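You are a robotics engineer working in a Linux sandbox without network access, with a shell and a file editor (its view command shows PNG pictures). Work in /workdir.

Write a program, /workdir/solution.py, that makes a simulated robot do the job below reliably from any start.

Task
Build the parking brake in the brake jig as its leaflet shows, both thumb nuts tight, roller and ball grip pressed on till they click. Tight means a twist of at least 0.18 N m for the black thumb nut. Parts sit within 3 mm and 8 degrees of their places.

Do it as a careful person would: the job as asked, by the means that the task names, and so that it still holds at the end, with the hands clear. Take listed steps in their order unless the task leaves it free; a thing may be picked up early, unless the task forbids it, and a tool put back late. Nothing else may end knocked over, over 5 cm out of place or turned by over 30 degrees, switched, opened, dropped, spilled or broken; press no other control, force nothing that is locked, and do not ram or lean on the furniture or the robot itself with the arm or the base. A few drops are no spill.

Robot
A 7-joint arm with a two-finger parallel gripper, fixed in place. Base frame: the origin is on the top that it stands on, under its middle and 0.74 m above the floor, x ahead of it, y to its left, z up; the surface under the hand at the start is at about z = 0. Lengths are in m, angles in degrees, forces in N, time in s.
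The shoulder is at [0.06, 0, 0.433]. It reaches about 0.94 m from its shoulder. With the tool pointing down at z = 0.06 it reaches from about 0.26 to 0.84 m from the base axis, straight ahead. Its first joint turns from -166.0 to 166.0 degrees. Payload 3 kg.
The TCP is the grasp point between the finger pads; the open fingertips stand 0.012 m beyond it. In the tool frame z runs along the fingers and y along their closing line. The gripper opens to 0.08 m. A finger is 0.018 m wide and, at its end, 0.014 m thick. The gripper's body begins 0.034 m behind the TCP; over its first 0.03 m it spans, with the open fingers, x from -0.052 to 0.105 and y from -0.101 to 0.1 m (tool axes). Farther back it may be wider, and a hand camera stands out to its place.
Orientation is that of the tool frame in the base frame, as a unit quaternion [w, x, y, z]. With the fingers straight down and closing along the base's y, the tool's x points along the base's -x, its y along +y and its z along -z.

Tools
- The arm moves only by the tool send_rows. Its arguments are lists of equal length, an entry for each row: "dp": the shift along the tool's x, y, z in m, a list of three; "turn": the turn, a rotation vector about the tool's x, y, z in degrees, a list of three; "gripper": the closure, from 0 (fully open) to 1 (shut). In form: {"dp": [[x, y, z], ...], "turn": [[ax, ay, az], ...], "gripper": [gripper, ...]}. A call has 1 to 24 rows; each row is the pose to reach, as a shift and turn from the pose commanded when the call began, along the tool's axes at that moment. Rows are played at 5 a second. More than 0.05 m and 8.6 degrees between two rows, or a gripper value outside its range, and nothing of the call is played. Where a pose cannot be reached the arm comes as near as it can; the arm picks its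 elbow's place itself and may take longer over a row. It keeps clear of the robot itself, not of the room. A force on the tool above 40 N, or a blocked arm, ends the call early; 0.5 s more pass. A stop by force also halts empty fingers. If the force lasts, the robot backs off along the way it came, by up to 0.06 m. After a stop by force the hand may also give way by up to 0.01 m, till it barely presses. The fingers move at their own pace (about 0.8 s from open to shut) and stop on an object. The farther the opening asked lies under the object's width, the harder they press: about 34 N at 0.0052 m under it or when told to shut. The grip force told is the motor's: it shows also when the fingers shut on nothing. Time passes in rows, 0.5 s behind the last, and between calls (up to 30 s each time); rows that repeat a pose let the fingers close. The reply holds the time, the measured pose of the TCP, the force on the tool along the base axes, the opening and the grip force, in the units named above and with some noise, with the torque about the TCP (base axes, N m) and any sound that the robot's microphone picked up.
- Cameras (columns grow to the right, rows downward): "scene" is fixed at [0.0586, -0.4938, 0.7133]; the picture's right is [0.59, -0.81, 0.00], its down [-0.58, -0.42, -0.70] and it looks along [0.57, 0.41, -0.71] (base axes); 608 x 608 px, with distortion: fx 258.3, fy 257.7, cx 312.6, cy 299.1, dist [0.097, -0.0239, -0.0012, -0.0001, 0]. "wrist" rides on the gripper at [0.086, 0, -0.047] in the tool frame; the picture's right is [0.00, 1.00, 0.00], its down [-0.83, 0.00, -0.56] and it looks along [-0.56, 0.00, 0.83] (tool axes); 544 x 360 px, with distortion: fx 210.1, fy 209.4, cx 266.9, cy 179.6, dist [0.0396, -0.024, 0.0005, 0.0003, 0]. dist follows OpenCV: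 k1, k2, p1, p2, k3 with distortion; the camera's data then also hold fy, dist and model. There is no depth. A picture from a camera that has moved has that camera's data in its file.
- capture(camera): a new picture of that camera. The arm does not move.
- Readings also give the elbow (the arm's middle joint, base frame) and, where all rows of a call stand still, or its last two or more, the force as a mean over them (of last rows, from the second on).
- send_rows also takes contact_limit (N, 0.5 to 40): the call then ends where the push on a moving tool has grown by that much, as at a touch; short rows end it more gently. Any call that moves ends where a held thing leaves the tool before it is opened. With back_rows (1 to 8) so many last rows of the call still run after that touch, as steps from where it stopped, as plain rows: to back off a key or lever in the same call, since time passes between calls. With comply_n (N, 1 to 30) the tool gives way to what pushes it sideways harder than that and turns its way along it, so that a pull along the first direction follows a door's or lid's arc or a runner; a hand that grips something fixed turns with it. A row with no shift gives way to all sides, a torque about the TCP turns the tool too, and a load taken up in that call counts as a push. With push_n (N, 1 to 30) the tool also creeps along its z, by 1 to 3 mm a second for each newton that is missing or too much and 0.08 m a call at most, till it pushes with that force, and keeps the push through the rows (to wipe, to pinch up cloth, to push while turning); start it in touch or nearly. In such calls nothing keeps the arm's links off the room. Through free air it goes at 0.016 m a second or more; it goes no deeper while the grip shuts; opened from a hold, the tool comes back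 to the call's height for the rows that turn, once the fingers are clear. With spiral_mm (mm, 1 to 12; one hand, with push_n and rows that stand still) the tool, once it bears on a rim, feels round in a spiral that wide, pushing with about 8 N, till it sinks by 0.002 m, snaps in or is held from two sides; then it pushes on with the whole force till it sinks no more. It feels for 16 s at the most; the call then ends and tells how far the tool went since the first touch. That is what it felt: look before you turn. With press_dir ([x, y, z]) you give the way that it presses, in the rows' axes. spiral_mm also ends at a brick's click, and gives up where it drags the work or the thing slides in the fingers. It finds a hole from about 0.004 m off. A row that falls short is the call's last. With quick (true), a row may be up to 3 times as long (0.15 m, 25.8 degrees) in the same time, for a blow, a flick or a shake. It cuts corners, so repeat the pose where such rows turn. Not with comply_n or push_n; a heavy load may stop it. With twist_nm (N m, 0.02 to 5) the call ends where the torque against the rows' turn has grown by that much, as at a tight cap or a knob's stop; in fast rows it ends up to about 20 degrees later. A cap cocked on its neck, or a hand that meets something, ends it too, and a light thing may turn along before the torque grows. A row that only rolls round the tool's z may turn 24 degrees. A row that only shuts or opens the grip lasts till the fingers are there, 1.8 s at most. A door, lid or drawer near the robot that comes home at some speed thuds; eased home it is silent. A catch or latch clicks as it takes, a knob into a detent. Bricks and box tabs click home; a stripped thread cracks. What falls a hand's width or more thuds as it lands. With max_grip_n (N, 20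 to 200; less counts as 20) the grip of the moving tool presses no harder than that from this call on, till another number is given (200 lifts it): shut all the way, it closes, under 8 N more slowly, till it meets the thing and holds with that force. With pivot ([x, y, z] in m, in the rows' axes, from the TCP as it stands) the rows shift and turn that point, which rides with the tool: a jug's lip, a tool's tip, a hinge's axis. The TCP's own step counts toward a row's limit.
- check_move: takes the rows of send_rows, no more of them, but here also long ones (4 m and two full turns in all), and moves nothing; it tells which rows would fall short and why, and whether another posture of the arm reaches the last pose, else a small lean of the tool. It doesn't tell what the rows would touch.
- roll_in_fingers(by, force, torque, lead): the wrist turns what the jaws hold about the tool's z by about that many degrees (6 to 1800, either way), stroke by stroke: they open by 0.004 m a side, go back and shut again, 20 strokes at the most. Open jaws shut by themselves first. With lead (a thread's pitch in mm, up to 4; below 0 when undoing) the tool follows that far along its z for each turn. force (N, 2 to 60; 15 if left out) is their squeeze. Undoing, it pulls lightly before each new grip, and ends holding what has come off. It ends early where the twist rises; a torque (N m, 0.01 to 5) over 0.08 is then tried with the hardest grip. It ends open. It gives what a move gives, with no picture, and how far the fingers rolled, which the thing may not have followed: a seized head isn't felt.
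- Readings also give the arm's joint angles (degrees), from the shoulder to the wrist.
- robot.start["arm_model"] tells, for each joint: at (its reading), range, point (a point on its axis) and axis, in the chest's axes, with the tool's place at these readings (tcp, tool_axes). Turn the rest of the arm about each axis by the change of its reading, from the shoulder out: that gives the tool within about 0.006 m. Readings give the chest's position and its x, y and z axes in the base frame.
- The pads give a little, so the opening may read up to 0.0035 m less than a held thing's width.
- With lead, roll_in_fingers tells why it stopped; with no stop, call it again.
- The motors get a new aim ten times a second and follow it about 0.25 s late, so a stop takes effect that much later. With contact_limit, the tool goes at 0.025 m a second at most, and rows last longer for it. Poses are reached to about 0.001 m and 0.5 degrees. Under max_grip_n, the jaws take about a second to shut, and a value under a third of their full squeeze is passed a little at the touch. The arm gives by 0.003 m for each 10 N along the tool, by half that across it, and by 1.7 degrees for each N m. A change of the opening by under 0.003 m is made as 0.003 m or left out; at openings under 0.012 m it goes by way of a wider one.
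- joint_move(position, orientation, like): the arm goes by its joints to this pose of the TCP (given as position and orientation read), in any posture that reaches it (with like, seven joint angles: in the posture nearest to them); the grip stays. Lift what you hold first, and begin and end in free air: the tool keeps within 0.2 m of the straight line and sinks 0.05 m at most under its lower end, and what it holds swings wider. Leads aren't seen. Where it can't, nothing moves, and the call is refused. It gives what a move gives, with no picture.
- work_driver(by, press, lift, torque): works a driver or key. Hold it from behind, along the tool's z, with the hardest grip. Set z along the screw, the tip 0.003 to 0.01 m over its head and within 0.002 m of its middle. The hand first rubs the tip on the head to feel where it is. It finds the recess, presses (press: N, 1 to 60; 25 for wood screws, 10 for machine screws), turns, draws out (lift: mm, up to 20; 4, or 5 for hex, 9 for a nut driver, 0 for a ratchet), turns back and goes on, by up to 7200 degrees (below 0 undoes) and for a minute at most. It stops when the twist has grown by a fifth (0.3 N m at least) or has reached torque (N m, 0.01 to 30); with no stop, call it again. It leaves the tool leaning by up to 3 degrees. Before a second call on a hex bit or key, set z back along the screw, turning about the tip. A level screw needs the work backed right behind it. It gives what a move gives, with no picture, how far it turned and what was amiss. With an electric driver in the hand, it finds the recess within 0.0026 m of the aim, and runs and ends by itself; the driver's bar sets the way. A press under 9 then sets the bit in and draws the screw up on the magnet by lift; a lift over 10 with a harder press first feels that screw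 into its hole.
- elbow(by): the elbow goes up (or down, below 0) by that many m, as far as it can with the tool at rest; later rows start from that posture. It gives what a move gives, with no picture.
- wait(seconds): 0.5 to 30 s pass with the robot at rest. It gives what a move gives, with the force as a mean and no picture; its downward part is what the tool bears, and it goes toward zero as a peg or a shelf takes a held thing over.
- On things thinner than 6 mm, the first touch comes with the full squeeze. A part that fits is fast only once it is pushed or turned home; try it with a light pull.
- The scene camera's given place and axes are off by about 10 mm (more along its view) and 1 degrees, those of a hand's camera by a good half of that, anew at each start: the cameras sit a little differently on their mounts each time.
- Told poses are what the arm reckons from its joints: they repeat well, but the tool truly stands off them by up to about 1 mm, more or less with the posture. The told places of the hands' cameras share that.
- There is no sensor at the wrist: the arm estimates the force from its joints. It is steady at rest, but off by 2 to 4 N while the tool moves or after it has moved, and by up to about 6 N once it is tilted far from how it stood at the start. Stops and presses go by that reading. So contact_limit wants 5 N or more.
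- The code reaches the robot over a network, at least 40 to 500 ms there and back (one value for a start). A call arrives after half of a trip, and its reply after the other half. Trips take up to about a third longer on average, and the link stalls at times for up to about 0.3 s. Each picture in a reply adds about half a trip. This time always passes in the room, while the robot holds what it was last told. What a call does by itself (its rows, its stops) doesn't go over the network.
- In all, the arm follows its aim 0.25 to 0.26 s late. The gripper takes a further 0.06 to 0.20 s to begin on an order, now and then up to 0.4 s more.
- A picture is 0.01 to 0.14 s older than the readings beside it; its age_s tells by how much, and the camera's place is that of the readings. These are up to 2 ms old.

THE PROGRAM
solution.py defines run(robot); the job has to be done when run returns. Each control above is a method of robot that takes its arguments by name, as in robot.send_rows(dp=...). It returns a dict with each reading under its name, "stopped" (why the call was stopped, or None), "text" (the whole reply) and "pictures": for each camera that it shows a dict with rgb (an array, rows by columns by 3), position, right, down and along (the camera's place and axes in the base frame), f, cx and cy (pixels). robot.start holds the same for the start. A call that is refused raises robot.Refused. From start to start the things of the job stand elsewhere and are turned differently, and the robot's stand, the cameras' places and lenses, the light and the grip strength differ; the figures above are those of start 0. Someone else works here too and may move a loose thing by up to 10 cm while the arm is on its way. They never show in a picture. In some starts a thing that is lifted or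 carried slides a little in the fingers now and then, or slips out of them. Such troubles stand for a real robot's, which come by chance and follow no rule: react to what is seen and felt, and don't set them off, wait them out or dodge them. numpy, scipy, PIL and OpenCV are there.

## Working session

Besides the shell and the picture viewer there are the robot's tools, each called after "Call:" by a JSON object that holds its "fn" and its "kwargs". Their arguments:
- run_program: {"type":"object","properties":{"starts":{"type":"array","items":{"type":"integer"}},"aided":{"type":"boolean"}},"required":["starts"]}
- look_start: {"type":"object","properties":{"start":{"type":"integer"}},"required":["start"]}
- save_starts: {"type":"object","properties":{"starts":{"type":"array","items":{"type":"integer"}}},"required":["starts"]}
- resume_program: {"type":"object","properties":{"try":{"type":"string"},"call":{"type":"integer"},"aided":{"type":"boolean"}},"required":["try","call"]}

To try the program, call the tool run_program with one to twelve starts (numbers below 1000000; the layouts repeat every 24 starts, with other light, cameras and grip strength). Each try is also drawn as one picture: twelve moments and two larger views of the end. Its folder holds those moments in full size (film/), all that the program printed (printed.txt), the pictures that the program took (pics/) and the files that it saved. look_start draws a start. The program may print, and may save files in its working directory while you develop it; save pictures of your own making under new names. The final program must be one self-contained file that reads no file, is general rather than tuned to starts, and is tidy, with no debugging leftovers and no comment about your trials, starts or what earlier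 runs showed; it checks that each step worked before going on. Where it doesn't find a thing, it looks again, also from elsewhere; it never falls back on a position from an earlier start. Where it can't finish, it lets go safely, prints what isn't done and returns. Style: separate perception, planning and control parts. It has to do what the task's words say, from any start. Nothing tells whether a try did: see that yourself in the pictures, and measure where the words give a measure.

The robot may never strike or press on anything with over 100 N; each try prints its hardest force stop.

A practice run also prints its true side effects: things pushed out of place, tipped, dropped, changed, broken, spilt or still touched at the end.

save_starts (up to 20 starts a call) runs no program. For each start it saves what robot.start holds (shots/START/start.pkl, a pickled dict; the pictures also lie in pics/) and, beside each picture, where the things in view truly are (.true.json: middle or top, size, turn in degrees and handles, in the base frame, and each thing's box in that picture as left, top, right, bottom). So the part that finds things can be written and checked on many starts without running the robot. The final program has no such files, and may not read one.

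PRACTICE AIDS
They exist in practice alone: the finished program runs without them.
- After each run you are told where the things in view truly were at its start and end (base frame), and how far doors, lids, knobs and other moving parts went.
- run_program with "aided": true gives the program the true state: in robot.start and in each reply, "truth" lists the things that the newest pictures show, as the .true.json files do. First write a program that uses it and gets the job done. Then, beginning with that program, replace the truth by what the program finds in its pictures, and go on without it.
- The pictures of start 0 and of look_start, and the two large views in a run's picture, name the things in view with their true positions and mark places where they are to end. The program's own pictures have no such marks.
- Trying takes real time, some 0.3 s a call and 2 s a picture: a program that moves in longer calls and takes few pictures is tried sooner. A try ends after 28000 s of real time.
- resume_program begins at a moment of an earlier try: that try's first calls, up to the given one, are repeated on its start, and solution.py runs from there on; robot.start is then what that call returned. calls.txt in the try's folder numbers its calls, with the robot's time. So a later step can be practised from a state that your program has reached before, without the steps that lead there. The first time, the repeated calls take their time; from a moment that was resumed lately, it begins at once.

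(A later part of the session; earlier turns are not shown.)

```bash
cd /workdir && cat src/c3_world.py src/c4_checks.py src/d1_kinematics.py src/d2_room.py
```

```text
class Thing:
    """One thing in the scene, as last seen. Its pose is None while it is lost."""

    def __init__(self, name):
        self.name, self.kind, self.pose, self.built = name, KINDS[name], None, False

    @property
    def body(self):
        return self.kind.body

    @property
    def centre(self):
        return apply(self.pose, self.body.centre)


class World:
    """What is known of the scene."""
    PART_NAMES = ('link', 'cover', 'collar', 'collar', 'lever', 'ball grip', 'bush', 'bush', 'mount', 'roller',
                  'thumb nut', 'thumb nut', 'shoe arm')

    def __init__(self):
        self.jig, self.leaflet = Thing('jig'), Thing('leaflet')
        self.boards = [Thing('first board'), Thing('second board')]
        self.parts = [Thing(name) for name in self.PART_NAMES]

    def shapes(self, without=()):
        """All known things as (body, pose)."""
        things = [self.jig, self.leaflet] + self.boards + self.parts
        shapes = [(thing.body, thing.pose) for thing in things if thing.pose is not None and thing not in without]
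        return shapes + [(STAND, np.eye(4))] + ([] if self.jig.pose is None else [(FIXTURES, self.jig.pose)])

    def assembly(self):
        return [self.jig] + [part for part in self.parts if part.built]

    def built(self, name):
        return [part for part in self.parts if part.built and part.name == name]

    def loose(self):
        return [part for part in self.parts if not part.built and part.pose is not None]

    def lying_on(self, part):
        """The loose parts that reach over this one."""
        def covers(other):
            points = apply(other.pose, other.body.surface)
            points = points[np.linalg.norm((points - part.centre)[:, :2], axis=1) < part.body.radius]
            return any(np.any(part.body.distance(apply(inverse(part.pose), points - drop * EZ)) < -1 * MM)
                       for drop in np.arange(5, 30, 4) * MM)
        return [other for other in self.loose() if other is not part and covers(other)]

    def on_jig(self):
        """The loose parts that reach over the jig's plate."""
        return [part for part in self.loose()
                if JIG_PLATE.distance(apply(inverse(self.jig.pose) @ part.pose, part.body.surface) * (1, 1, 0)
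                                      + 7 * MM * EZ).min() < 0]


# ======================================================================================================================
# Perception: checks on things that are known already
# ======================================================================================================================

def has_gone(part, views, known):
    """Whether the views show the part's place, and nothing of its colour there."""
    points, shares = apply(part.pose, part.kind.inside), []
    for view in views:
        shown = view.sees(points, known)
        if shown.mean() > 0.6 and np.linalg.norm(view.eye - part.centre) < 0.36:
            shares.append(sample(view.likeness(part.kind.material), view.project(points[shown])[0][None]).mean())
    return bool(shares) and max(shares) < 0.2


def bore_signs(frame, views, known):
    """For the roller's foot and its top: how much darker the end's middle is than its rim, or None if it isn't seen."""
    circle, signs = np.array([turn(EZ, angle) @ EX for angle in range(0, 360, 15)]), []
    for height, outward in ((0, -frame[:3, 2]), (ROLLER.corners[:, 2].max(), frame[:3, 2])):
        middle, rim = (apply(frame, np.vstack([circle * r * MM + height * EZ for r in radii])) for radii in ((1, 2.5), (7.2, 8.6)))
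        seen = [view for view in views if angle_between(view.eye - middle[0], outward) < 56
                and np.linalg.norm(view.eye - middle[0]) < 0.26 and view.sees(middle, known).all()]
        greys = [[np.median(sample(view.image.mean(2), view.project(points)[0][None])) + 2 for points in (rim, middle)]
                 for view in seen]
        signs.append(max(np.log(light / dark) for light, dark in greys) if greys else None)
    return signs


def bare_bench(views, jig):
    """Points in front of the jig round which the views show nothing but the bench."""
    cell = 0.01
    grid = np.stack(np.meshgrid(np.arange(-0.55, 0.5, cell), np.arange(-0.42, -0.07, cell)), -1)
    points = apply(jig, np.dstack([grid, np.zeros(grid.shape[:2])])) * (1, 1, 0)
    bare = np.pad(Evidence(views, 'bench')(points) > 0.5, 1).astype(np.uint8)
    room = cv2.distanceTransform(bare, cv2.DIST_L2, 3)[1:-1, 1:-1] * cell
    return points[(room > 0.035) & (grid[..., 1] > -0.33)]


def seen_shift(things, view, others, play):
    """How things that stand fast seem to be moved in a view, the arm's reckoning being a little off: a fit."""
    return Fit([(thing.body, thing.pose) for thing in things], [view], others,
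               (play, play, play / 2, play / 0.3, play / 0.3, play / 0.1), play=0.01 * MM)


def seen_in_hand(kind, view, held_at, sure):
    """The fit of a part between the fingers, from where it was last; unless that is sure, it may have slid or swung."""
    def fit(slide, swing, slack):
        start = view.tool @ nudged(held_at, np.r_[slide[0], 0, slide[1], 0, swing, 0], 0.003 * EZ)
        return Fit([(kind.body, start)], [view], (), np.array([1.5, 1, 0.7, 8, 12, 8]) * MM * slack,
                   axes=view.tool[:3, :3], centre=apply(view.tool, 0.003 * EZ), play=0.01 * MM)

    stayed = fit((0, 0), 0, 1 if sure else 3)
    moved = max((fit((x * MM, z * MM), swing, 5) for x, z in ((0, 0), (0, 4), (0, 8), (-4, 0), (4, 2))
                 for swing in (0, -0.2, 0.2)), key=lambda found: found.share)
    return moved if moved.share > 1.12 * stayed.share + 0.02 else stayed


# ======================================================================================================================
# Planning: the arm's kinematics
# ======================================================================================================================

class Kinematics:
    """The seven-joint arm. Joint angles are those of the readings."""
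    LINKS = ((0, 0.0, 0), (0, 0, -90), (0, 0.316, 90), (0.0825, 0, 90), (-0.0825, 0.384, -90), (0, 0, 90),
             (0.088, 0, 90))
    SIGNS = np.array([1, 1, 1, -1, 1, -1, 1])
    ZEROS = np.array([0, 0, 0, 0, 0, 180, 45])
    TOOL = flat_pose(0, 0, 0.2072, 135)
    POSTURE_WEIGHTS = np.array([0.05, 0, 0.8, 0, 0.6, 0, 0.02])
    # Spheres (link, x, y, z, radius) round the elbow, the forearm and the wrist.
    SPHERES = np.array([
        (3, 0, 0, 0.05, 0.06), (3, 0, 0, -0.05, 0.06), (3, -0.08, 0.08, 0, 0.06), (4, 0, 0, -0.23, 0.058),
        (4, 0, 0.045, -0.18, 0.045), (4, 0, 0.08, -0.12, 0.035), (4, 0, 0.085, -0.06, 0.038), (4, 0, 0.08, 0, 0.052),
        (4, 0, 0.03, 0, 0.052), (5, 0, 0, 0.005, 0.052), (5, 0.088, 0.04, 0, 0.048), (5, 0.088, -0.015, 0, 0.048),
        (6, 0, 0, 0.075, 0.046), (6, 0.035, 0.035, 0.083, 0.026), (6, 0.05, 0.05, 0.083, 0.022)])

    def __init__(self, start):
        model = start['arm_model']
        self.shoulder = np.array(start['chest position']) + model['point'][0]
        self.low, self.high = np.array(model['range']).T

    def frames(self, joints):
        """The frames of the seven links and of the tool, for one or many sets of joint angles."""
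        angles = np.radians(np.asarray(joints) * self.SIGNS + self.ZEROS)
        frame, frames = pose(self.shoulder), []
        for k, (reach, rise, twist) in enumerate(self.LINKS):
            spin = np.zeros(angles.shape[:-1] + (4, 4))
            spin[..., 0, 0] = spin[..., 1, 1] = np.cos(angles[..., k])
            spin[..., 1, 0] = np.sin(angles[..., k])
            spin[..., 0, 1] = -spin[..., 1, 0]
            spin[..., 2, 2], spin[..., 3, 3], spin[..., 2, 3] = 1, 1, rise
            c, s = np.cos(np.radians(twist)), np.sin(np.radians(twist))
            frame = frame @ np.array([[1, 0, 0, reach], [0, c, -s, 0], [0, s, c, 0], [0, 0, 0, 1]]) @ spin
            frames.append(frame)
        return np.stack(frames + [frame @ self.TOOL], -3)

    def tool(self, joints):
        return self.frames(joints)[..., 7, :, :]

    def spheres(self, joints):
        frames = self.frames(joints)[..., self.SPHERES[:, 0].astype(int), :, :]
        return np.einsum('...ij,...j->...i', frames[..., :3, :3], self.SPHERES[:, 1:4]) + frames[..., :3, 3]

    def awkwardness(self, joints):
        """How far postures are from an upright elbow and a straight wrist, and how near to a joint's end."""
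        room = np.minimum(joints - self.low, self.high - joints)
        cost = (np.sum(self.POSTURE_WEIGHTS * (joints / 60) ** 2, -1) + np.sum(np.maximum(0, 1 - room / 14) ** 2, -1) * 1.5
                + np.maximum(0, 1 - joints[..., 3] / 50) ** 2 * 4)
        return np.where(room.min(-1) > 2.5, cost, np.inf)

    def solve(self, tools, wrists):
        """For each tool pose and each of its angles of the last joint, the four postures (not numbers if none)."""
        def spun(axis, angles):
            return Rotation.from_rotvec(np.nan_to_num(angles).reshape(-1, 1) * axis).as_matrix().reshape(angles.shape + (3, 3))

        def times(rotations, vectors):
            return np.einsum('...ij,...j->...i', rotations, vectors)

        upper, fore = -0.0825 - 0.316j, -0.0825 + 0.384j
        q7 = np.radians(wrists + self.ZEROS[6])[..., None]
        sixth = (tools[:, :3, :3] @ self.TOOL[:3, :3].T)[:, None, None] @ spun(-EZ, q7) @ turn(EX, -90)
        flange = tools[:, :3, 3] - self.TOOL[2, 3] * tools[:, :3, 2]
        back = times(sixth.swapaxes(-1, -2), (self.shoulder - flange)[:, None, None]) + 0.088 * EX
        with np.errstate(invalid='ignore'):
            bend = np.arccos((abs(upper) ** 2 + abs(fore) ** 2 - np.sum(back ** 2, -1)) / (2 * abs(upper * fore)))
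            q4 = bend + np.angle(upper) - np.angle(fore)
            chord = upper * np.exp(-1j * q4) - fore
            rise = np.arcsin(chord.imag / np.hypot(back[..., 0], back[..., 1]))
        q6 = np.concatenate([rise, np.pi - rise], -1) - np.arctan2(back[..., 1], back[..., 0])
        back = times(spun(EZ, q6), back) * np.sign(chord.real)[..., None]
        q5 = np.arctan2(back[..., 2], back[..., 0])
        third = sixth @ spun(-EZ, q6) @ spun(-EY, q5) @ spun(-EZ, q4) @ turn(EX, -90)
        q1, q3 = np.arctan2(third[..., 1, 2], third[..., 0, 2]), np.arctan2(third[..., 2, 1], -third[..., 2, 0])
        q2 = np.arccos(np.clip(third[..., 2, 2], -1, 1))
        angles = np.concatenate([np.stack(np.broadcast_arrays(q1 + half, sign * q2, q3 + half, q4, q5, q6, q7), -1)
                                 for half, sign in ((0, 1), (np.pi, -1))], -2)
        joints, middle = (np.degrees(angles) - self.ZEROS) * self.SIGNS, (self.low + self.high) / 2
        return ((joints - middle + 180) % 360 - 180 + middle).reshape(len(tools), -1, 7)

    def solve_near(self, tool, joints, spread):
        """The easy posture for a tool pose that is nearest to the joint angles, or None."""
        postures = self.solve(tool[None], joints[6] + np.linspace(-spread, spread, 41)[None])[0]
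        costs = np.nan_to_num(np.sum((postures - joints) ** 2, 1), nan=np.inf) / (30 * spread) + self.awkwardness(postures)
        return postures[costs.argmin()] if costs.min() < np.inf else None


# ======================================================================================================================
# Planning: room for the hand, and ways through it
# ======================================================================================================================

class Room:
    """How much room the hand, the arm and a held part have among some things (body, pose) and over the bench."""
    PALM_MARGIN, ARM_MARGIN, PLENTY = 3 * MM, 8 * MM, 0.03

    def __init__(self, things, floor=0.0):
        self.things, self.floor = things, floor
        self.large = [(solid, inverse(frame)) for body, frame in things for solid in body.solids if solid.large]
        self.points = np.vstack([apply(frame, body.surface) for body, frame in things])
        self.tree = cKDTree(self.points)

    def from_large(self, points, near=0.06):
        """The distance of points from the bench and from the large solids."""
        room, flat = points[..., 2] - self.floor, points.reshape(-1, 3)
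        middle = (flat.min(0) + flat.max(0)) / 2
        for solid, back in self.large:
            if solid.distance(apply(back, middle)) < np.linalg.norm(flat.max(0) - middle) + near:
                room = np.minimum(room, solid.distance(apply(back, points)))
        return room

    def for_points(self, points):
        return np.minimum(self.from_large(points), self.tree.query(points, distance_upper_bound=0.12)[0])

    def for_hand(self, tools, gaps):
        gaps = np.broadcast_to(gaps, len(tools))
        batches = [self._for_hand(tools[k:k + 100], gaps[k:k + 100]) for k in range(0, len(tools), 100)]
        return np.concatenate(batches or [[]])

    def _for_hand(self, tools, gaps):
        axes, places = tools[:, :3, :3], tools[:, None, :3, 3]
        tips = FINGER.corners + gaps[:, None, None] / 2 * EY
        tips = np.concatenate([tips, tips * (1, -1, 1)], 1) @ axes.transpose(0, 2, 1) + places
        palms = PALM.corners @ axes.transpose(0, 2, 1) + places
        room = np.minimum(self.from_large(tips).min(1), self.from_large(palms).min(1) - self.PALM_MARGIN)
        corners = np.concatenate([tips, palms], 1).reshape(-1, 3)
        near = np.all((self.points > corners.min(0) - self.PLENTY) & (self.points < corners.max(0) + self.PLENTY), 1)
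        return np.minimum(room, hand_distance((self.points[near] - places) @ axes, gaps, self.PALM_MARGIN))

    def for_arm(self, kinematics, joints):
        return (self.for_points(kinematics.spheres(joints)) - kinematics.SPHERES[:, 4]).min(-1) - self.ARM_MARGIN

    def for_part(self, body, frames):
        points = body.surface[::1 + len(body.surface) // 150]
        return self.for_points(points @ frames[:, :3, :3].transpose(0, 2, 1) + frames[:, None, :3, 3]).min(1)


def hand_distance(points, gaps, palm_margin):
    """How near sets of points, each in the frame of its tool, come to the hand; up to Room.PLENTY."""
    room = np.full(len(points), Room.PLENTY)
    points = points.astype(np.float32)
    points[..., 1] = np.abs(points[..., 1])
    for body, shifts, margin in ((FINGER, gaps / 2, 0), (PALM, 0 * gaps, palm_margin)):
        for solid in body.solids:
            low, high = solid.corners.min(0) - Room.PLENTY, solid.corners.max(0) + Room.PLENTY
            rows, columns = np.nonzero((points[..., 2] > low[2]) & (points[..., 2] < high[2])
                                       & (points[..., 0] > low[0]) & (points[..., 0] < high[0])
                                       & (points[..., 1] < high[1] + shifts[:, None]))
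            np.minimum.at(room, rows, solid.distance(points[rows, columns] - shifts[rows, None] * EY) - margin)
    return room


class Pilot:
    """Plans the arm's postures, its ways and its viewpoints."""
    TRAVEL_WEIGHTS = np.array([1.0, 1.0, 0.7, 0.7, 0.5, 0.5, 0.35]) / 90

    def __init__(self, start):
        self.kinematics = Kinematics(start)

    def travel(self, a, b):
        return np.linalg.norm((a - b) * self.TRAVEL_WEIGHTS, axis=-1)

    def postures(self, room, tools, rise=0.0):
        """Joint angles for tool poses, and their awkwardness; infinite where the arm can't get there. They are chosen
        so that the tool can also rise from there."""
        def rated(wrists):
            postures = kinematics.solve(tools, wrists)
            costs = kinematics.awkwardness(postures)
            if rise:
                costs = (costs + np.minimum(kinematics.awkwardness(kinematics.solve(shifted(tools, rise * EZ), wrists)), 8)) / 2
            return postures, costs

        kinematics, rows = self.kinematics, np.arange(len(tools))
        if not len(tools):
            return np.zeros((0, 7)), np.zeros(0)
        coarse = rated(np.tile(np.arange(kinematics.low[6] + 4, kinematics.high[6], 9), (len(tools), 1)))
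        fine = rated(np.nan_to_num(coarse[0][rows, coarse[1].argmin(1), 6:]) + np.array([-4.5, -3, -1.5, 1.5, 3, 4.5]))
        postures, costs = (np.concatenate(pair, 1) for pair in zip(coarse, fine))
        joints, best = np.zeros((len(tools), 7)), np.full(len(tools), np.inf)
        for column in np.argsort(costs, 1).T[[0, 6, 9, 12, 15]]:
            open_ = np.flatnonzero((best == np.inf) & (costs[rows, column] < np.inf))
            if len(open_):
                open_ = open_[room.for_arm(kinematics, postures[open_, column[open_]]) > 0]
                joints[open_], best[open_] = postures[open_, column[open_]], costs[open_, column[open_]]
        return joints, best

    def follow(self, room, joints, tools):
        """The posture after the tool has gone through these poses, or None if the arm can't follow."""
        for tool in tools:
            before, joints = joints, self.kinematics.solve_near(tool, joints, 3)
            if joints is None or np.abs(joints - before).max() > 25 or room.for_arm(self.kinematics, joints) < 0:
                return None
        return joints

    def way_is_free(self, room, way, gap, load):
        """Whether even turns of the joints from posture to posture keep clear; near its ends, the way may be as tight
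        as they are."""
        joints = np.vstack([np.linspace(a, b, 4 + int(np.abs(b - a).max() / 2.5)) for a, b in zip(way, way[1:])])
        tools = self.kinematics.tool(joints)
        free = np.minimum(room.for_hand(tools, gap), room.for_arm(self.kinematics, joints))
        if load:
            free = np.minimum(free, room.for_part(load[0], tools @ load[1]))
        gone = np.cumsum(np.r_[0, np.linalg.norm(np.diff(tools[:, :3, 3], axis=0), axis=1) + 1 * MM])
        wanted = np.minimum(free[0] + 0.1 * gone, free[-1] + 0.1 * (gone[-1] - gone)) - 1 * MM
        return np.all(free >= np.minimum(wanted, 0.018))

    def route(self, room, start, goal, gap, load=None):
        """Postures that lead from start to goal; load is a held body with its pose in the tool."""
        def raised(joints, rise):
            tool = self.kinematics.tool(joints)
            outward = (tool[:3, 3] - self.kinematics.shoulder) * (1, 1, 0)
            inward = np.clip(0.5 - np.linalg.norm(outward), -0.5 * rise, rise) * unit(outward)
            return self.kinematics.solve_near(shifted(tool, rise * EZ + inward), joints, 40)

        def ways():
            yield [goal]
            for rise in (0.04, 0.09, 0.16, 0.25):
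                first, middle, last = raised(start, rise), raised((start + goal) / 2, 1.2 * rise), raised(goal, rise)
                yield from ([middle, goal], [first, goal], [last, goal], [first, last, goal], [first, middle, last, goal])

        return next((way for way in ways() if all(joints is not None for joints in way)
                     and self.way_is_free(room, [start] + way, gap, load)), None)

    def viewpoints(self, room, target, distances, leans, gap):
        """Postures in which the camera looks at the target, leaning so far from the vertical: joints, eyes, costs."""
        aim = CAMERA[:3, :3] @ unit((0, -0.12, 1))
        choices = list(itertools.product(range(len(distances)), range(len(leans)), range(0, 360, 30)))
        axes = np.array([turn(EZ, yaw) @ DOWN @ turn(EY, angle_between(aim, EZ) - leans[k]) for _, k, yaw in choices])
        eyes = target - np.array([distances[k] for k, _, _ in choices])[:, None] * (axes @ aim)
        tools = np.array([pose(eye - rotation @ CAMERA[:3, 3], rotation) for eye, rotation in zip(eyes, axes)])
        free = room.for_hand(tools, gap) > 0.018
        joints, costs = self.postures(room, tools[free])
        costs += np.array([0.6 * near + 0.35 * lean for near, lean, _ in choices])[free]
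        return joints[costs < np.inf], eyes[free][costs < np.inf], costs[costs < np.inf]
```

```bash
cd /workdir && cat src/d3_grips.py src/d4_seats.py src/e1_arm.py
```

```text
# ======================================================================================================================
# Planning: grips, and where to take and put a part
# ======================================================================================================================

# Where a part can be held: the place (mm), the closing line, the width there (mm) and what speaks against it.
SITES = {
    'mount': [((40, 32.45, 22), EY, 36.3, 0), ((47, 43, 25), EX, 32, 1.5), ((47, 40, 16.9), EZ, 33.8, 2),
              ((16, 0, 3.75), EY, 28.4, 2)],
    'bush': [((0, 0, 9), EY, 12.1, 0), ((0, 0, 13), EY, 12.1, 0.3), ((0, 0, 1.6), EY, 20, 2)],
    'lever': [((x, 0, 5), EY, 17.8, cost) for x, cost in ((-21, 0), (-32, 0.3), (-45, 0.8), (-60, 1.5), (20, 1))]
    + [((-35, 0, 4.95), EZ, 9.9, 1), ((-96.2, 0, 18), EX, 7, 3)],
    'shoe arm': [((x, 0, 5), EY, 18, cost) for x, cost in ((21, 0), (31, 0.3), (43, 0.8), (55, 1.5))]
    + [((24, 0, 4.95), EZ, 9.9, 1)] + [((73, 0, 33), turn(EZ, yaw) @ EX, 9.7, 2) for yaw in range(0, 180, 30)],
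    'link': [((x, 0, 3.4), EY, 16, cost) for x, cost in ((23.6, 0), (15, 0.1), (8, 0.3), (2, 1))]
    + [((23.6, 0, 3.4), EX, 63.2, 2), ((23.6, 0, 3.4), EZ, 6.8, 1)],
    'collar': [((0, 0, 5.45), EY, 18, 0)],
    'cover': [((x, -8.05, 2.9), EY, 41.9, cost) for x, cost in ((28.3, 0), (25, 0.1), (22.5, 0.3))]
    + [((28.3, -4, 2.9), EZ, 5.8, 1)],
    'thumb nut': [((0, 0, 11), EY, 26, 0)],
    'roller': [((0, 0, z), EY, 22.2, cost) for z, cost in ((23, 0.2), (31, 0), (38, 0.1))],
    'ball grip': [((0, 0, 21.5), EY, 31.4, 0)]}


def lean_of(tools):
    """How far tools lean from pointing straight down."""
    return np.degrees(np.arccos(np.clip(-tools[..., 2, 2], -1, 1)))


class Grips:
    """The ways to hold a sort of part: tool poses in the part's frame, the widths held and costs. A skew grip meets
    the faces at an angle; it serves only to put the part down somewhere better."""
    DEPTHS = np.array([0, 3, 5, 7, 8, 9, 10, 11, 12]) * MM

    def __init__(self, kind):
        rows = [row for site in SITES[kind.name] for row in self._at_site(kind, *site)]
        self.frames, self.widths, self.costs, self.skew = map(np.array, zip(*rows))

    def _at_site(self, kind, place, closing, width, cost):
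        place, width = np.array(place) * MM, width * MM
        x, z = np.meshgrid(*[np.arange(-25, 25.1, 0.7) * MM] * 2)
        plane, rows = np.c_[x.ravel(), 0 * x.ravel(), z.ravel()], []
        upright = align(EY, closing) @ DOWN

        def within(y):
            return plane[kind.body.distance(place + (plane + y * EY) @ upright.T) < 0]

        faces = [within(side * (width / 2 - 0.4 * MM)) for side in (1, -1)]
        bulges = np.vstack([within(side * (width / 2 + 0.7 * MM)) for side in (1, -1)])
        for tilt, depth in itertools.product(range(0, 360, 10), self.DEPTHS):
            def on_pad(points, margin, back):
                local = points @ turn(EY, tilt) + depth * EZ
                return np.sum((np.abs(local[:, 0]) < 8.5 * MM + margin) & (local[:, 2] < 11.5 * MM + margin)
                              & (local[:, 2] > -back))

            if not on_pad(bulges, 1.3 * MM, 1):
                rows.append((upright @ turn(EY, tilt), depth, min(on_pad(face, 0, 5.5 * MM) for face in faces)))
        most = max(area for *_, area in rows)
        for (axes, depth, area), roll in itertools.product(rows, [0] if kind.round else [0, -15, 15, -30, 30]):
            for half_turn in [0] if kind.round else [0, 180]:
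                if area > 0.3 * most:
                    rotation = axes @ turn(EX, roll) @ turn(EZ, half_turn)
                    yield (pose(place - depth * rotation[:, 2], rotation), width + abs(roll) * 0.12 * MM,
                           cost + 2.5 * (1 - area / most) ** 2 + 20 * abs(depth - 3 * MM) + abs(roll) / 10, roll != 0)


class Reach:
    """A tool pose at a part or a place, the opening of the fingers there, and the way out: its poses, and the arm's
    posture at its end."""

    def __init__(self, tool, gap, way, joints):
        self.tool, self.gap, self.way, self.joints = tool, gap, way, joints


class Planner:
    """Chooses how to take a part and how to put it on its seat or aside."""
    RISE, LET_GO, SNUG = 0.055, 5 * MM, 0.7 * MM
    LEAN_LIMITS = ((62, 42, 16), (50, 35, 12), (40, 28, 8), (25, 20, 4), (0, 0, 0))

    def __init__(self, pilot):
        self.pilot, self.grips = pilot, {name: Grips(KINDS[name]) for name in SITES}

    def rate(self, room, tools, gaps):
        """Costs and postures for the open hand to be at the tool poses; the cost is infinite where it can't."""
        gaps, costs, joints = np.broadcast_to(gaps, len(tools)), np.full(len(tools), np.inf), np.zeros((len(tools), 7))
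        free = np.flatnonzero(room.for_hand(tools, gaps) > self.SNUG)
        above = room.for_hand(shifted(tools[free], 4 * MM * EZ), gaps[free])
        joints[free], costs[free] = self.pilot.postures(room, tools[free], self.RISE)
        costs[free] = 0.7 * costs[free] + 3 * ramp(above, 4.5 * MM, 0) ** 2 + (lean_of(tools[free]) / 45) ** 2
        return costs, joints

    def ways_out(self, tool):
        low = shifted(tool, 0.012 * EZ)
        yield [shifted(tool, self.RISE * EZ)]
        yield [low, shifted(low, -self.RISE * tool[:3, 2])]
        for angle in (0, 45, -45, 90, -90):
            aside = shifted(low, 0.04 * turn(EZ, angle) @ unit(tool[:3, 3] * (1, 1, 0)))
            yield [low, aside, shifted(aside, self.RISE * EZ)]

    def reach(self, room, tool, gap, joints, ways, load=None):
        """The first of the ways that is free for the hand, the arm and a load (the room above it, the room round it,
        its body, its pose in the tool)."""
        for way in ways:
            tools = np.array([blend(a, b, share) for a, b in zip([tool] + way, way)
                              for share in np.linspace(0, 1, 2 + int(apart(a, b)[0] / 0.006))[1:]])
            if room.for_hand(tools, gap).min() < self.SNUG:
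                continue
            if load and load[len(way) > 1].for_part(load[2], tools[1:] @ load[3]).min() < 1 * MM:
                continue
            top = self.pilot.follow(room, joints, list(tools[2::3]) + way[-1:])
            if top is not None:
                return Reach(tool, gap, way, top)
        return None

    def seatings(self, room, kind, seat, grips, widths):
        """For each grip: the cost of the best way to set the part on its seat, with the tool's pose, the posture and
        the height above the seat at which the hand has to let go."""
        tools = kind.likenesses(seat.pose)[::2 if kind.round else 1, None] @ grips
        best = [(np.inf, None, None, 0)] * len(grips)
        for short in (0, 2 * MM, 4 * MM):
            wanted = (lean_of(tools) <= seat.lean) & [cost > 600 * short + 0.5 for cost, *_ in best]
            index, chosen = np.nonzero(wanted)[1], shifted(tools[wanted], short * EZ)
            costs, joints = self.rate(room, chosen, widths[index] + self.LET_GO)
            costs += 600 * short + (lean_of(chosen) / 15) ** 2 + seat.wrist_cost * ((joints[:, 6] + 45) / 90) ** 2
            for k, *option in zip(index, costs, chosen, joints):
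                best[k] = min(best[k], (*option, short), key=lambda entry: entry[0])
        return best

    def set_downs(self, body, grips, width):
        """Tool orientations that set the part down on the bench as nearly upright as the hand allows, with their costs."""
        ups, costs, best = grips[:, 2, :3], np.full(len(grips), np.inf), np.zeros((len(grips), 3, 3))
        pitch, roll = np.degrees(np.arctan2(ups[:, 0], -ups[:, 2])), np.degrees(np.arcsin(np.clip(ups[:, 1], -1, 1)))
        tips = FINGER.corners + (width + self.LET_GO) / 2 * EY
        tips, corners = np.vstack([tips, tips * (1, -1, 1)]), body.corners[::3]
        for ahead, back, side in self.LEAN_LIMITS:
            p, r = np.radians(np.clip(pitch, -back, ahead)), np.radians(np.clip(roll, -side, side))
            up = np.c_[np.sin(p) * np.cos(r), np.sin(r), -np.cos(p) * np.cos(r)]
            own_up = np.einsum('nij,nj->ni', grips[:, :3, :3], up)
            bottom = (own_up @ corners.T).min(1)
            lowest = np.minimum((up @ tips.T).min(1), (up @ PALM.corners.T).min(1) - Room.PALM_MARGIN)
            tilt, lean = (np.degrees(np.arccos(np.clip(value, -1, 1))) for value in (np.sum(up * ups, 1), -up[:, 2]))
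            cost = (ramp(tilt, 2, 16) * (7 + 150 * (own_up @ body.centre - bottom)) + 7 * ramp(tilt, 100, 125)
                    + tilt / 40 + (lean / 40) ** 2)
            better = (lowest + np.sum(own_up * grips[:, :3, 3], 1) - bottom > 1.3 * MM) & (cost < costs)
            across = unit(np.cross(up, EX))
            costs[better], best[better] = cost[better], np.stack([np.cross(across, up), across, up], 1)[better]
        return costs, best

    def taking(self, world, part, seat, joints):
        """The best way to take a part, for its seat if it can go straight there: the reach and the width held."""
        grips, room, others = self.grips[part.name], Room(world.shapes()), Room(world.shapes([part]))
        overhead = Room(world.shapes(world.parts + world.boards + [world.jig]))
        frames = part.kind.likenesses(part.pose)
        for skew, spare in ((False, 9 * MM), (False, 5 * MM), (True, 9 * MM)):
            tools = frames[:, None] @ grips.frames
            wanted = (lean_of(tools) < 62) & (np.abs(tools[..., 2, 1]) < 0.45) & (grips.skew == skew) & (tools[..., 2, 3] > 0.008)
            index, tools = np.nonzero(wanted)[1], tools[wanted]
            gaps = np.minimum(grips.widths[index] + spare, 0.08)
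            costs, postures = self.rate(room, tools, gaps)
            used = np.unique(index[costs < np.inf])
            if not len(used):
                continue
            onward = np.full(len(grips.frames), np.inf)
            onward[used] = 6 + self.set_downs(part.body, grips.frames[used], grips.widths[used].max())[0]
            if seat and not skew:
                direct = self.seatings(others, part.kind, seat, grips.frames[used], grips.widths[used])
                onward[used] = np.minimum(onward[used], [cost for cost, *_ in direct])
            costs += grips.costs[index] + onward[index] + 0.2 * self.pilot.travel(postures, joints)
            for k in np.argsort(costs)[:min(40, np.sum(costs < np.inf))]:
                load = overhead, others, part.body, inverse(tools[k]) @ part.pose
                reach = self.reach(room, tools[k], gaps[k], postures[k], self.ways_out(tools[k]), load)
                if reach and self.pilot.route(room, joints, reach.joints, gaps[k]):
                    reach.cost = costs[k]
                    return reach, grips.widths[index[k]]
        return None, 0

    def seating(self, room, part, seat, held_at, width):
        """The way to put the held part on its seat, and the height above it at which to let go."""
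        cost, tool, joints, short = self.seatings(room, part.kind, seat, inverse(held_at)[None], np.array([width]))[0]
        if cost == np.inf:
            return None, 0
        above = shifted(tool, (seat.entry + 0.02 - short) * EZ)
        return self.reach(room, tool, width + self.LET_GO, joints, [[above]]), short

    def parking(self, room, part, held_at, width, spots, joints):
        """The way to put the held part down on one of the spots of bare bench."""
        axes = self.set_downs(part.body, inverse(held_at)[None], width)[1][0]
        spare = room.tree.query(spots)[0] - part.body.radius
        bearing = np.abs(np.linalg.norm(spots[:, :2], axis=1) - 0.5)
        worth = 4 * ramp(spare, 0.06, 0.01) + (bearing / 0.12) ** 2 + 2 * np.linalg.norm(spots - part.centre, axis=1)
        for spot in spots[np.argsort(worth)[:np.sum(spare > 0.01)]][:60:3]:
            tools = np.array([pose(rotation=turn(EZ, yaw) @ axes) for yaw in range(0, 360, 30)])
            for tool in tools:
                frame = tool @ held_at
                tool[:3, 3] = spot - np.r_[apply(frame, part.body.centre)[:2], apply(frame, part.body.corners)[:, 2].min()]
            costs, postures = self.rate(room, tools, width + self.LET_GO)
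            costs += 0.5 * self.pilot.travel(postures, joints)
            for k in np.argsort(costs)[:np.sum(costs < np.inf)]:
                reach = self.reach(room, tools[k], width + self.LET_GO, postures[k], self.ways_out(tools[k]))
                if reach and self.pilot.route(room, joints, reach.joints, width, (part.body, held_at)):
                    return reach
        return None


class Seat:
    """Where a part of some kind goes, what bears it there, how far above that it meets its pins, and how far the
    tool may lean as it puts it there."""

    def __init__(self, name, frame, bearers, entry, lean=25):
        self.name, self.pose, self.bearers, self.entry, self.lean = name, frame, bearers, entry * MM, lean
        self.wrist_cost = 1.0 if name == 'thumb nut' else 0.0


def point_on(thing, x, y, z):
    return apply(thing.pose, np.array([x, y, z]) * MM)


def level_pose(origin, towards):
    return flat_pose(*origin, np.degrees(np.arctan2(*(towards - origin)[1::-1])))


def seats(world):
    """The leaflet's steps in their order. Each seat is worked out from where the parts before it really sit."""
    def on_stud(stud, height, towards=None):
        origin = point_on(mount, stud, 0, height)
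        return pose(origin, mount.pose[:3, :3]) if towards is None else level_pose(origin, point_on(jig, *towards, 0))

    jig, studs = world.jig, (0, STUD_PITCH)
    yield Seat('mount', jig.pose @ flat_pose(-8.3 * MM, 4.55 * MM, 14 * MM), [jig], 9.4)
    mount, = world.built('mount')
    for stud in studs:
        yield Seat('bush', on_stud(stud, 7.5), [mount], 42.5)
    bushes = sorted(world.built('bush'), key=lambda bush: np.linalg.norm(bush.centre - mount.pose[:3, 3]))
    yield Seat('lever', on_stud(0, 10.7, (-64.35, 51.95)) @ flat_pose(0, 0, 0, 180), [mount, bushes[0]], 39.3)
    yield Seat('shoe arm', on_stud(STUD_PITCH, 10.7, (58.15, -52.65)), [mount, bushes[1]], 39.3)
    (lever,), (shoe_arm,) = world.built('lever'), world.built('shoe arm')
    first, second = point_on(lever, 28.3, 0, 9.9), point_on(shoe_arm, 40.6, 0, 9.9)
    yield Seat('link', level_pose((first + second) / 2, second) @ flat_pose(-LINK_PITCH / 2 * MM, 0, 0),
               [lever, shoe_arm], 10.7)
    for stud in studs:
        yield Seat('collar', on_stud(stud, 21.1), [mount], 28.9)
    yield Seat('cover', on_stud(0, 32), [mount], 18)
    for stud in studs:
        yield Seat('thumb nut', on_stud(stud, 37.8), [mount] + world.built('cover'), 12.2, lean=6)
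    yield Seat('roller', pose(point_on(shoe_arm, 73, 0, 9.9)), [shoe_arm], 36.4, lean=12)
    yield Seat('ball grip', pose(point_on(lever, -96.2, 0, 9.9)), [lever], 14.5, lean=12)


# ======================================================================================================================
# Control: the arm
# ======================================================================================================================

class Arm:
    """The robot's calls in terms of poses."""
    FULL_GAP = 0.08

    def __init__(self, robot):
        self.robot, self.reading, self.closure = robot, robot.start, 1 - robot.start['finger_gap'] / self.FULL_GAP

    @property
    def tool(self):
        w, x, y, z = self.reading['orientation']
        return pose(self.reading['position'], Rotation.from_quat([x, y, z, w]).as_matrix())

    @property
    def joints(self):
        return np.array(self.reading['joint angles'])

    @property
    def gap(self):
        return self.reading['finger_gap']

    @property
    def force(self):
        return np.array(self.reading['force'])

    def call(self, name, **arguments):
        try:
            self.reading = getattr(self.robot, name)(**arguments)
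        except self.robot.Refused as refusal:
            raise Trouble(f'the robot refused a move ({refusal})') from refusal
        return self.reading

    def picture(self):
        return self.robot.capture(camera='wrist')['pictures']['wrist']

    def rest(self, seconds=0.5):
        return self.call('wait', seconds=seconds)

    def rows(self, tools, **options):
        """Plays up to 24 poses of the tool; tells whether the call was stopped."""
        steps = inverse(self.tool) @ np.asarray(tools)
        return bool(self.call('send_rows', dp=steps[:, :3, 3].tolist(), turn=turn_vector(steps[:, :3, :3]).tolist(),
                              gripper=[self.closure] * len(steps), **options)['stopped'])

    def line(self, target, step=0.015, **options):
        """Moves the tool along a straight line, step by step; tells whether it was stopped on the way."""
        while True:
            start = self.tool
            distance, angle = apart(start, target)
            count = int(np.ceil(max(distance / step, angle / 5, 1)))
            if self.rows([blend(start, target, k / count) for k in range(1, min(count, 24) + 1)], **options):
                return True
            if count <= 24:
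                return False
            if apart(self.tool, start)[0] < 6 * step and apart(self.tool, start)[1] < 30:
                return True

    def set_gap(self, gap):
        self.closure = float(np.clip(1 - gap / self.FULL_GAP, 0, 1))
        self.rows([self.tool])

    def swing(self, tool, joints):
        x, y, z, w = Rotation.from_matrix(tool[:3, :3]).as_quat().tolist()
        if self.call('joint_move', position=tool[:3, 3].tolist(), orientation=[w, x, y, z], like=joints.tolist())['stopped']:
            raise Trouble('the arm was stopped on its way')

    def ease(self):
        """Gives way until the tool hardly presses any more."""
        if np.linalg.norm(self.force) > 3:
            self.rows([shifted(self.tool, self.force * (0.15 * MM, 0.15 * MM, 0.25 * MM))])
```

```bash
cd /workdir && cat src/f1_eyes.py src/f2_hands.py src/g_job.py
```

```text
# ======================================================================================================================
# Control: moving about and looking
# ======================================================================================================================

class Station:
    """The robot at its bench: it moves about safely and keeps the world up to date from its pictures."""
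    BENCH = (-0.52, 0.47), (-0.4, 0.32)
    CLOSE = (0.18, 0.21, 0.25), (30, 40, 20, 5)
    SURE, DOUBTFUL = 0.38, 0.17

    def __init__(self, robot):
        self.arm, self.pilot, self.world = Arm(robot), Pilot(robot.start), World()
        self.bench, self.mounting, self.spots = None, np.eye(4), None
        self.held, self.held_at = None, None

    def room(self, *without, floor=0.0):
        return Room(self.world.shapes(without + (self.held,)), floor)

    def go(self, joints, room=None):
        """Takes the arm to a posture; tells whether there was a free way."""
        load = self.held and (self.held.body, self.held_at)
        way = self.pilot.route(room or self.room(), self.arm.joints, joints, self.arm.gap, load)
        for goal in way or ():
            start = self.arm.joints
            count = int(np.ceil(max(self.pilot.travel(start, goal) / 0.9, 1)))
            for posture in np.linspace(start, goal, count + 1)[1:]:
                self.arm.swing(self.pilot.kinematics.tool(posture), posture)
        return way is not None

    def view(self):
        self.arm.rest()
        picture = self.arm.picture()
        if self.bench is None:
            self.bench = bench_colour(picture['rgb'])
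        view = View(picture, self.bench, self.mounting)
        view.hand = fingers(view.tool, self.arm.gap)
        return view

    def look(self, target, distances, leans, count=1, earlier=(), subject=None, side=None):
        """Up to count views of the target, from directions well apart or else from the side given. Where there is
        a subject, it has to show."""
        room, views = self.room(floor=0.06), []
        joints, eyes, costs = self.pilot.viewpoints(room, target, distances, leans, self.arm.gap)
        if side is not None:
            costs += 40 * (1 - unit(eyes - target) @ side)
        points = target[None] if subject is None else apply(subject.pose, subject.kind.inside[:20])
        for body, frame in self.world.shapes([subject] + (self.world.parts if subject is None else [])):
            for k, eye in enumerate(eyes):
                local = apply(inverse(frame), points), apply(inverse(frame), eye)
                if (subject or body in (STAND, FIXTURES, LEAFLET)) and body.may_block(*local):
                    costs[k] += 5 * body.blocks(*local).mean()
        while len(views) < count and np.any(costs < np.inf):
            alike = sum(np.maximum(0, 1 - np.linalg.norm(unit(eyes - target) - unit(view.eye - target), axis=1) / 0.9)
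                        for view in [*earlier, *views])
            best = np.argmin(costs + 0.5 * self.pilot.travel(joints, self.arm.joints) + 10 * alike)
            costs[best] = np.inf
            if self.go(joints[best], room):
                views.append(self.view())
        return views

    def find_jig(self):
        """Finds the jig from high above, then measures it and the hand camera's seat from closer by."""
        world = self.world
        for bearing in (13, -25, 50, -60, 90):
            views = self.look(turn(EZ, bearing) @ (0.43, 0, 0), (0.52,), (0, 8, -8))
            score, frame = find_flat(world.jig.kind, views, (), flat_pose(0, 0, 0, bearing), (0.15, 0.75), (-0.5, 0.5),
                                     (-180, 180), 25000) if views else (0, None)
            if score > 0.45:
                break
        else:
            raise Trouble('the jig was not found')
        world.jig.pose = frame
        world.leaflet.pose = frame @ flat_pose(-0.04, 0.17, 0)
        views += self.look(frame[:3, 3], (0.24, 0.3), (30, 40, 20), 4)
        views += self.look(frame[:3, 3], (0.22, 0.28), (10, 0), 2, views)
        world.jig.pose, self.mounting = calibrate(views, frame, self.mounting, (8, 6, 4, 3, 2, 2, 1.5, 1, 1, 1))
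        return views

    def survey(self):
        """Views that cover the whole bench round the jig."""
        stops = [(x, y) for y, xs in ((0.13, (-0.36, -0.18, 0, 0.18, 0.36)), (-0.03, (0.36, 0.18, -0.18, -0.36)),
                                      (-0.19, (-0.3, -0.1, 0.1, 0.3))) for x in xs]
        return [view for x, y in stops
                for view in self.look(apply(self.world.jig.pose, (x, y, 0.01)), (0.28, 0.33), (10, 25, 0, 35))]

    def take_stock(self):
        """Finds the jig, the leaflet, the boards and the parts."""
        world = self.world
        views = self.find_jig()[1:] + self.survey()
        self.find_flat(world.leaflet, views, world.jig.pose, (-0.2, 0.12), (0.15, 0.36), (-15, 15))
        for board, xs in zip(world.boards, ((-0.38, -0.15), (0.15, 0.34))):
            self.find_flat(board, views, world.jig.pose, xs, (-0.2, 0.15), (-45, 45))
        self.spots = bare_bench(views, world.jig.pose)
        for part in world.parts:
            self.find(part, views, world.jig.pose, *self.BENCH)

    def find_flat(self, thing, views, frame, xs, ys, yaws):
        known = self.world.shapes([thing])
        score, found = find_flat(thing.kind, views, known, frame, xs, ys, yaws, 1200)
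        if score > 0.35:
            thing.pose = Fit([(thing.body, found)], views, known, FLAT_SLACK).pose

    def close_ups(self, point, views):
        """So many more views of the point that three show it from close by."""
        around = point + 0.02 * np.array([EX, -EX, EY, -EY])
        close = [view for view in views if np.linalg.norm(view.eye - point) < 0.215 and view.sees(around).all()]
        return self.look(point, *self.CLOSE, max(1, 3 - len(close)), close)

    def find(self, part, views, frame, xs, ys):
        """Seeks a part in a region of the frame's plane, adding close views of the likely places to those given."""
        part.pose, known = None, self.world.shapes([part])
        seeds = [seed for _, seed in find_seeds(part.kind, views, known, frame, xs, ys, 3)]
        if part.name == 'collar' and self.world.boards[1].pose is not None:
            seeds += [point_on(self.world.boards[1], -69, y, 23) for y in (-33, -88)]
        guesses, best = [PoseSearch(part.kind, views, known, seed).best() for seed in seeds], None
        for guess in sorted(filter(None, guesses), key=lambda sighting: -sighting.score)[:3]:
            if guess.score > (0.5 * best.score if best else 0.03) and not (best and best.score > self.SURE):
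                centre = apply(guess.pose, part.body.centre)
                views += self.close_ups(centre, views)
                sighting = PoseSearch(part.kind, views, known, centre).best(guess.pose)
                best = max(filter(None, (best, sighting)), key=lambda sighting: sighting.score, default=None)
        return self.accept(part, best)

    def accept(self, part, sighting):
        if sighting is None or sighting.score < self.DOUBTFUL:
            return False
        part.pose = max(sighting.pose @ np.array(part.kind.flips), key=lambda frame: frame[2, 2])
        return True

    def find_again(self, part, near=None):
        """Seeks a part that is not where it was: round that place first, then all over the bench."""
        part.pose = None
        if near is not None:
            views = self.look(near * (1, 1, 0), (0.27, 0.32), (20, 30, 10), 4)
            for board in self.world.boards:
                if board.pose is not None and np.linalg.norm(board.centre - near) < 0.2:
                    self.find_flat(board, views, board.pose, (-0.12, 0.12), (-0.12, 0.12), (-35, 35))
            if self.find(part, views, flat_pose(*near[:2], 0), (-0.17, 0.17), (-0.17, 0.17)):
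                return
        self.find(part, self.survey() + self.look(self.world.jig.centre, (0.26,), (25, 10), 3), self.world.jig.pose, *self.BENCH)

    def inspect(self, part):
        """Looks closely at a loose part and what lies round it, and seeks what has gone."""
        for _ in range(3):
            if part.pose is None:
                break
            views, centre = self.look(part.centre, *self.CLOSE, 3, subject=part), part.centre
            gone = [other for other in self.world.loose() if other is not part
                    and np.linalg.norm(other.centre - centre) < 0.18 and has_gone(other, views, self.world.shapes([other]))]
            there = self.accept(part, PoseSearch(part.kind, views, self.world.shapes([part] + gone), centre).best(part.pose))
            if there and part.name == 'roller':
                self.tell_ends(part, views)
            for other in gone + ([] if there else [part]):
                self.find_again(other, other.centre)
            if there:
                return
        raise Trouble(f'the {part.name} was not found')

    def tell_ends(self, roller, views):
        """Turns the roller's pose round if its bore opens at what was taken for its top."""
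        known = self.world.shapes([roller])
        for end, side in enumerate((-roller.pose[:3, 2], roller.pose[:3, 2])):
            if side[2] > -0.3 and bore_signs(roller.pose, views, known)[end] is None:
                views += self.look(roller.centre, (0.19, 0.22), (55, 45, 20), subject=roller, side=side)
        foot, top = (0.12 if sign is None else sign for sign in bore_signs(roller.pose, views, known))
        if top > foot:
            roller.pose = roller.pose @ nudged(np.eye(4), np.r_[0, 0, 0, np.pi * EX], ROLLER.centre)


# ======================================================================================================================
# Control: handling parts
# ======================================================================================================================

class Handler:
    """Takes parts, and puts them aside or on their seats."""
    TOUCH, HOVER = 7, 3 * MM

    def __init__(self, station):
        self.station, self.arm, self.world = station, station.arm, station.world
        self.planner = Planner(station.pilot)
        self.width = 0.0

    def holds(self):
        return self.arm.gap > self.width - 4.5 * MM

    def feel_to(self, tool, slow=0.015):
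        """Moves the tool there, the last stretch slowly, unless it touches something; tells how far it stayed off."""
        distance = apart(self.arm.tool, tool)[0]
        far = distance > slow + 3 * MM
        if not (far and self.arm.line(blend(tool, self.arm.tool, slow / distance), 4 * MM, contact_limit=self.TOUCH + 2)):
            self.arm.line(tool, 1.5 * MM, contact_limit=self.TOUCH)
        return apart(self.arm.tool, tool)[0]

    def go_in(self, way, tool):
        """Goes back along a way out, to the tool pose; tells how far it stayed off."""
        for stop in way[-2::-1]:
            if self.feel_to(stop, 5 * MM) > 3 * MM:
                return apart(self.arm.tool, tool)[0]
        return self.feel_to(tool)

    def go_out(self, way):
        for stop in way:
            if self.arm.line(stop, 4 * MM, contact_limit=20):
                raise Trouble('the hand caught on something')

    def take(self, part, seat=None):
        """Picks a loose part up, in a grip that suits its seat if there is one."""
        station, arm = self.station, self.arm
        station.inspect(part)
        reach, self.width = self.planner.taking(self.world, part, seat, arm.joints)
        if reach is None:
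            raise Trouble(f'the hand has no room to take the {part.name}')
        arm.set_gap(reach.gap)
        if not station.go(reach.joints):
            raise Trouble(f'there is no free way to the {part.name}')
        view, others = station.view(), self.world.shapes([part])
        seen = Fit([(part.body, part.pose)], [view], others, (3 * MM, 3 * MM, 0.3 * MM, 0.005, 0.005, 0.05), play=0.01 * MM)
        if seen.shown > 0.3 and (seen.share < 0.2 or np.linalg.norm(apply(seen.motion, part.centre) - part.centre) > 4 * MM):
            raise Trouble(f'the {part.name} has moved')
        motion = seen.motion @ arm.tool @ inverse(view.tool)
        way, held_at = motion @ np.array(reach.way), inverse(reach.tool) @ part.pose
        if self.go_in(way, motion @ reach.tool) > 2.5 * MM:
            self.go_out(way)
            raise Trouble(f'the fingers met something beside the {part.name}')
        held_at = inverse(arm.tool) @ motion @ part.pose
        arm.set_gap(0)
        if not self.holds() or arm.gap > self.width + 4 * MM:
            arm.set_gap(reach.gap)
            self.go_out(way)
            raise Trouble(f'the grip on the {part.name} missed')
        station.held, station.held_at = part, held_at
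        self.go_out(way)
        self.see_held(station.view(), angle_between(part.pose[:3, 2], EZ) < 0.5)

    def see_held(self, view, sure=True):
        """Finds how the part lies in the fingers now; gives its pose."""
        station = self.station
        if not self.holds():
            raise Trouble(f'the {station.held.name} slipped out of the fingers')
        seen = seen_in_hand(station.held.kind, view, station.held_at, sure)
        station.held_at = inverse(view.tool) @ seen.pose
        return seen.pose

    def let_go(self, reach):
        station, part = self.station, self.station.held
        self.arm.ease()
        part.pose = self.arm.tool @ station.held_at
        self.arm.set_gap(min(self.width + self.planner.LET_GO, self.arm.FULL_GAP))
        station.held = None
        self.go_out(self.arm.tool @ inverse(reach.tool) @ np.array(reach.way))

    def put_aside(self):
        """Puts the held part down on the bare bench, as nearly upright as can be."""
        station, part = self.station, self.station.held
        reach = self.planner.parking(station.room(), part, station.held_at, self.width, station.spots, self.arm.joints)
        if reach is None or not station.go(reach.joints):
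            raise Trouble(f'there is no place to put the {part.name} down')
        before = station.held_at
        self.see_held(station.view())
        sag = np.subtract(*(apply(reach.tool @ held_at, part.body.corners)[:, 2].min() for held_at in (before, station.held_at)))
        if self.go_in(reach.way, shifted(reach.tool, (sag - 2 * MM) * EZ)) > 8 * MM:
            self.go_out(reach.way)
            station.spots = station.spots[np.linalg.norm((station.spots - reach.tool[:3, 3])[:, :2], axis=1) > 0.06]
            raise Trouble(f'something lies where the {part.name} was to be put down')
        self.let_go(reach)

    def seen_seat(self, seat, view):
        """The seat's pose as a view shows it."""
        others = [(self.station.held.body, view.tool @ self.station.held_at)] if self.station.held else []
        return seen_shift(self.world.assembly(), view, others, 1.5 * MM).motion @ seat.pose

    def line_up(self, seat):
        """Brings the held part just over its pins, by eye; gives the tool's pose for the part to be seated."""
        station, kind = self.station, self.station.held.kind
        for _ in range(5):
            view = station.view()
            held = self.see_held(view)
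            goal = kind.likeness_near(self.seen_seat(seat, view), held)
            seated = goal @ inverse(held) @ view.tool
            hover = shifted(seated, (seat.entry + self.HOVER) * EZ)
            errors = apply(hover @ station.held_at, kind.skin) - apply(held, kind.skin)
            seated, hover = (self.arm.tool @ inverse(view.tool) @ tool for tool in (seated, hover))
            if np.abs(errors[:, :2]).max() < 0.3 * MM and np.abs(errors[:, 2]).max() < 1.5 * MM:
                break
            self.arm.line(hover, 2 * MM, contact_limit=self.TOUCH)
        return seated

    def slide_on(self, seated):
        """Lowers the held part till the tool is there; where it lands on a pin's tip, it feels round for the hole."""
        arm = self.arm
        self.feel_to(shifted(seated, -1.5 * MM * EZ), 0.06)
        for _ in range(3):
            if arm.tool[2, 3] < seated[2, 3] + 2.5 * MM:
                return True
            arm.rows([arm.tool] * 3, push_n=8, spiral_mm=3, press_dir=(-arm.tool[2, :3]).tolist())
        return arm.tool[2, 3] < seated[2, 3] + 2.5 * MM

    def put_on(self, seat):
        """Puts the held part on its seat; tells whether the grip allowed that."""
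        station, part = self.station, self.station.held
        reach, short = self.planner.seating(station.room(), part, seat, station.held_at, self.width)
        if reach is None or not station.go(reach.joints):
            return False
        seated = shifted(self.line_up(seat), short * EZ)
        if not self.slide_on(seated):
            self.go_out(reach.way)
            raise Trouble(f'the {part.name} did not slide onto its seat')
        self.let_go(reach)
        return True


# ======================================================================================================================
# The job
# ======================================================================================================================

class Job:
    """Clears the jig and goes through the leaflet's steps, checking each one and trying again where it failed."""
    TRIES = 4

    def __init__(self, robot):
        self.station = Station(robot)
        self.handler, self.arm, self.world = Handler(self.station), self.station.arm, self.station.world

    def persist(self, step, *arguments):
        """Repeats a step until it tells that it is done."""
        for _ in range(self.TRIES):
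            try:
                if step(*arguments):
                    return
            except Trouble as trouble:
                print(f'Trying again: {trouble}.')
                self.recover()
        raise Trouble('too many tries failed')

    def recover(self):
        """Gets the hand clear after a trouble, and seeks a part that was dropped."""
        station, where = self.station, self.arm.tool
        dropped = station.held if station.held and not self.handler.holds() else None
        if where[2, 3] < 0.13:
            self.arm.line(shifted(where, 0.03 * EZ), 4 * MM, contact_limit=15)
        if dropped:
            station.held = None
            station.find_again(dropped, where[:3, 3])

    def move_aside(self, part):
        if self.station.held is None:
            self.handler.take(next(iter(self.world.lying_on(part)), part))
        moved = self.station.held
        self.handler.put_aside()
        return moved is part

    def next_part(self, name):
        """The part of this name that is easiest to get at."""
        parts = [part for part in self.world.parts if part.name == name and not part.built]
        if self.station.held in parts:
            return self.station.held
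        for part in parts:
            if all(other.pose is None for other in parts):
                self.station.find_again(part)
        return min(parts, key=lambda part: np.inf if part.pose is None else len(self.world.lying_on(part))
                   + abs(np.linalg.norm(part.centre[:2]) - 0.5))

    def build_in(self, seat):
        """One go at bringing a part to its seat; tells whether it sits there now."""
        station, handler, part = self.station, self.handler, self.next_part(seat.name)
        if part.pose is None:
            raise Trouble(f'the {part.name} was not found')
        in_the_way = [other for other in self.world.on_jig() + self.world.lying_on(part) if other is not part]
        if station.held not in (None, part) or (in_the_way and station.held is None):
            self.persist(self.move_aside, station.held or in_the_way[0])
            return self.build_in(seat)
        if station.held is None:
            handler.take(part, seat)
        if not handler.put_on(seat):
            handler.put_aside()
            return False
        return self.check(part, seat)

    def check(self, part, seat):
        """Looks whether the part sits on its seat, and notes just where."""
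        station, known = self.station, self.world.shapes([part])
        views = [station.view()]
        views += station.look(part.centre, (0.17, 0.2), (40, 30, 50), 1 if part.kind.round else 2, views, part)
        for view in views:
            view.pose = inverse(seen_shift(self.world.assembly(), view, [(part.body, part.pose)], 1.5 * MM).motion) @ view.pose
        goal = part.kind.likeness_near(seat.pose, part.pose)
        seen = Sighting(part.kind, goal, views, known)
        if seen.worth < 0.2 or apart(seen.pose, goal)[0] > 2 * MM or angle_between(seen.pose[:3, 2], goal[:3, 2]) > 6:
            raise Trouble(f'the {part.name} does not sit on its seat')
        if not part.kind.round:
            goal = Fit([(part.body, goal)], views, known, (1 * MM, 1 * MM, 1e-6, 1e-6, 1e-6, 0.02), play=0.2 * MM).pose
        part.pose, part.built = max(goal @ np.array(part.kind.flips), key=lambda frame: frame[2, 2]), True
        return True

    def do(self):
        self.station.take_stock()
        for seat in seats(self.world):
            self.persist(self.build_in, seat)
```

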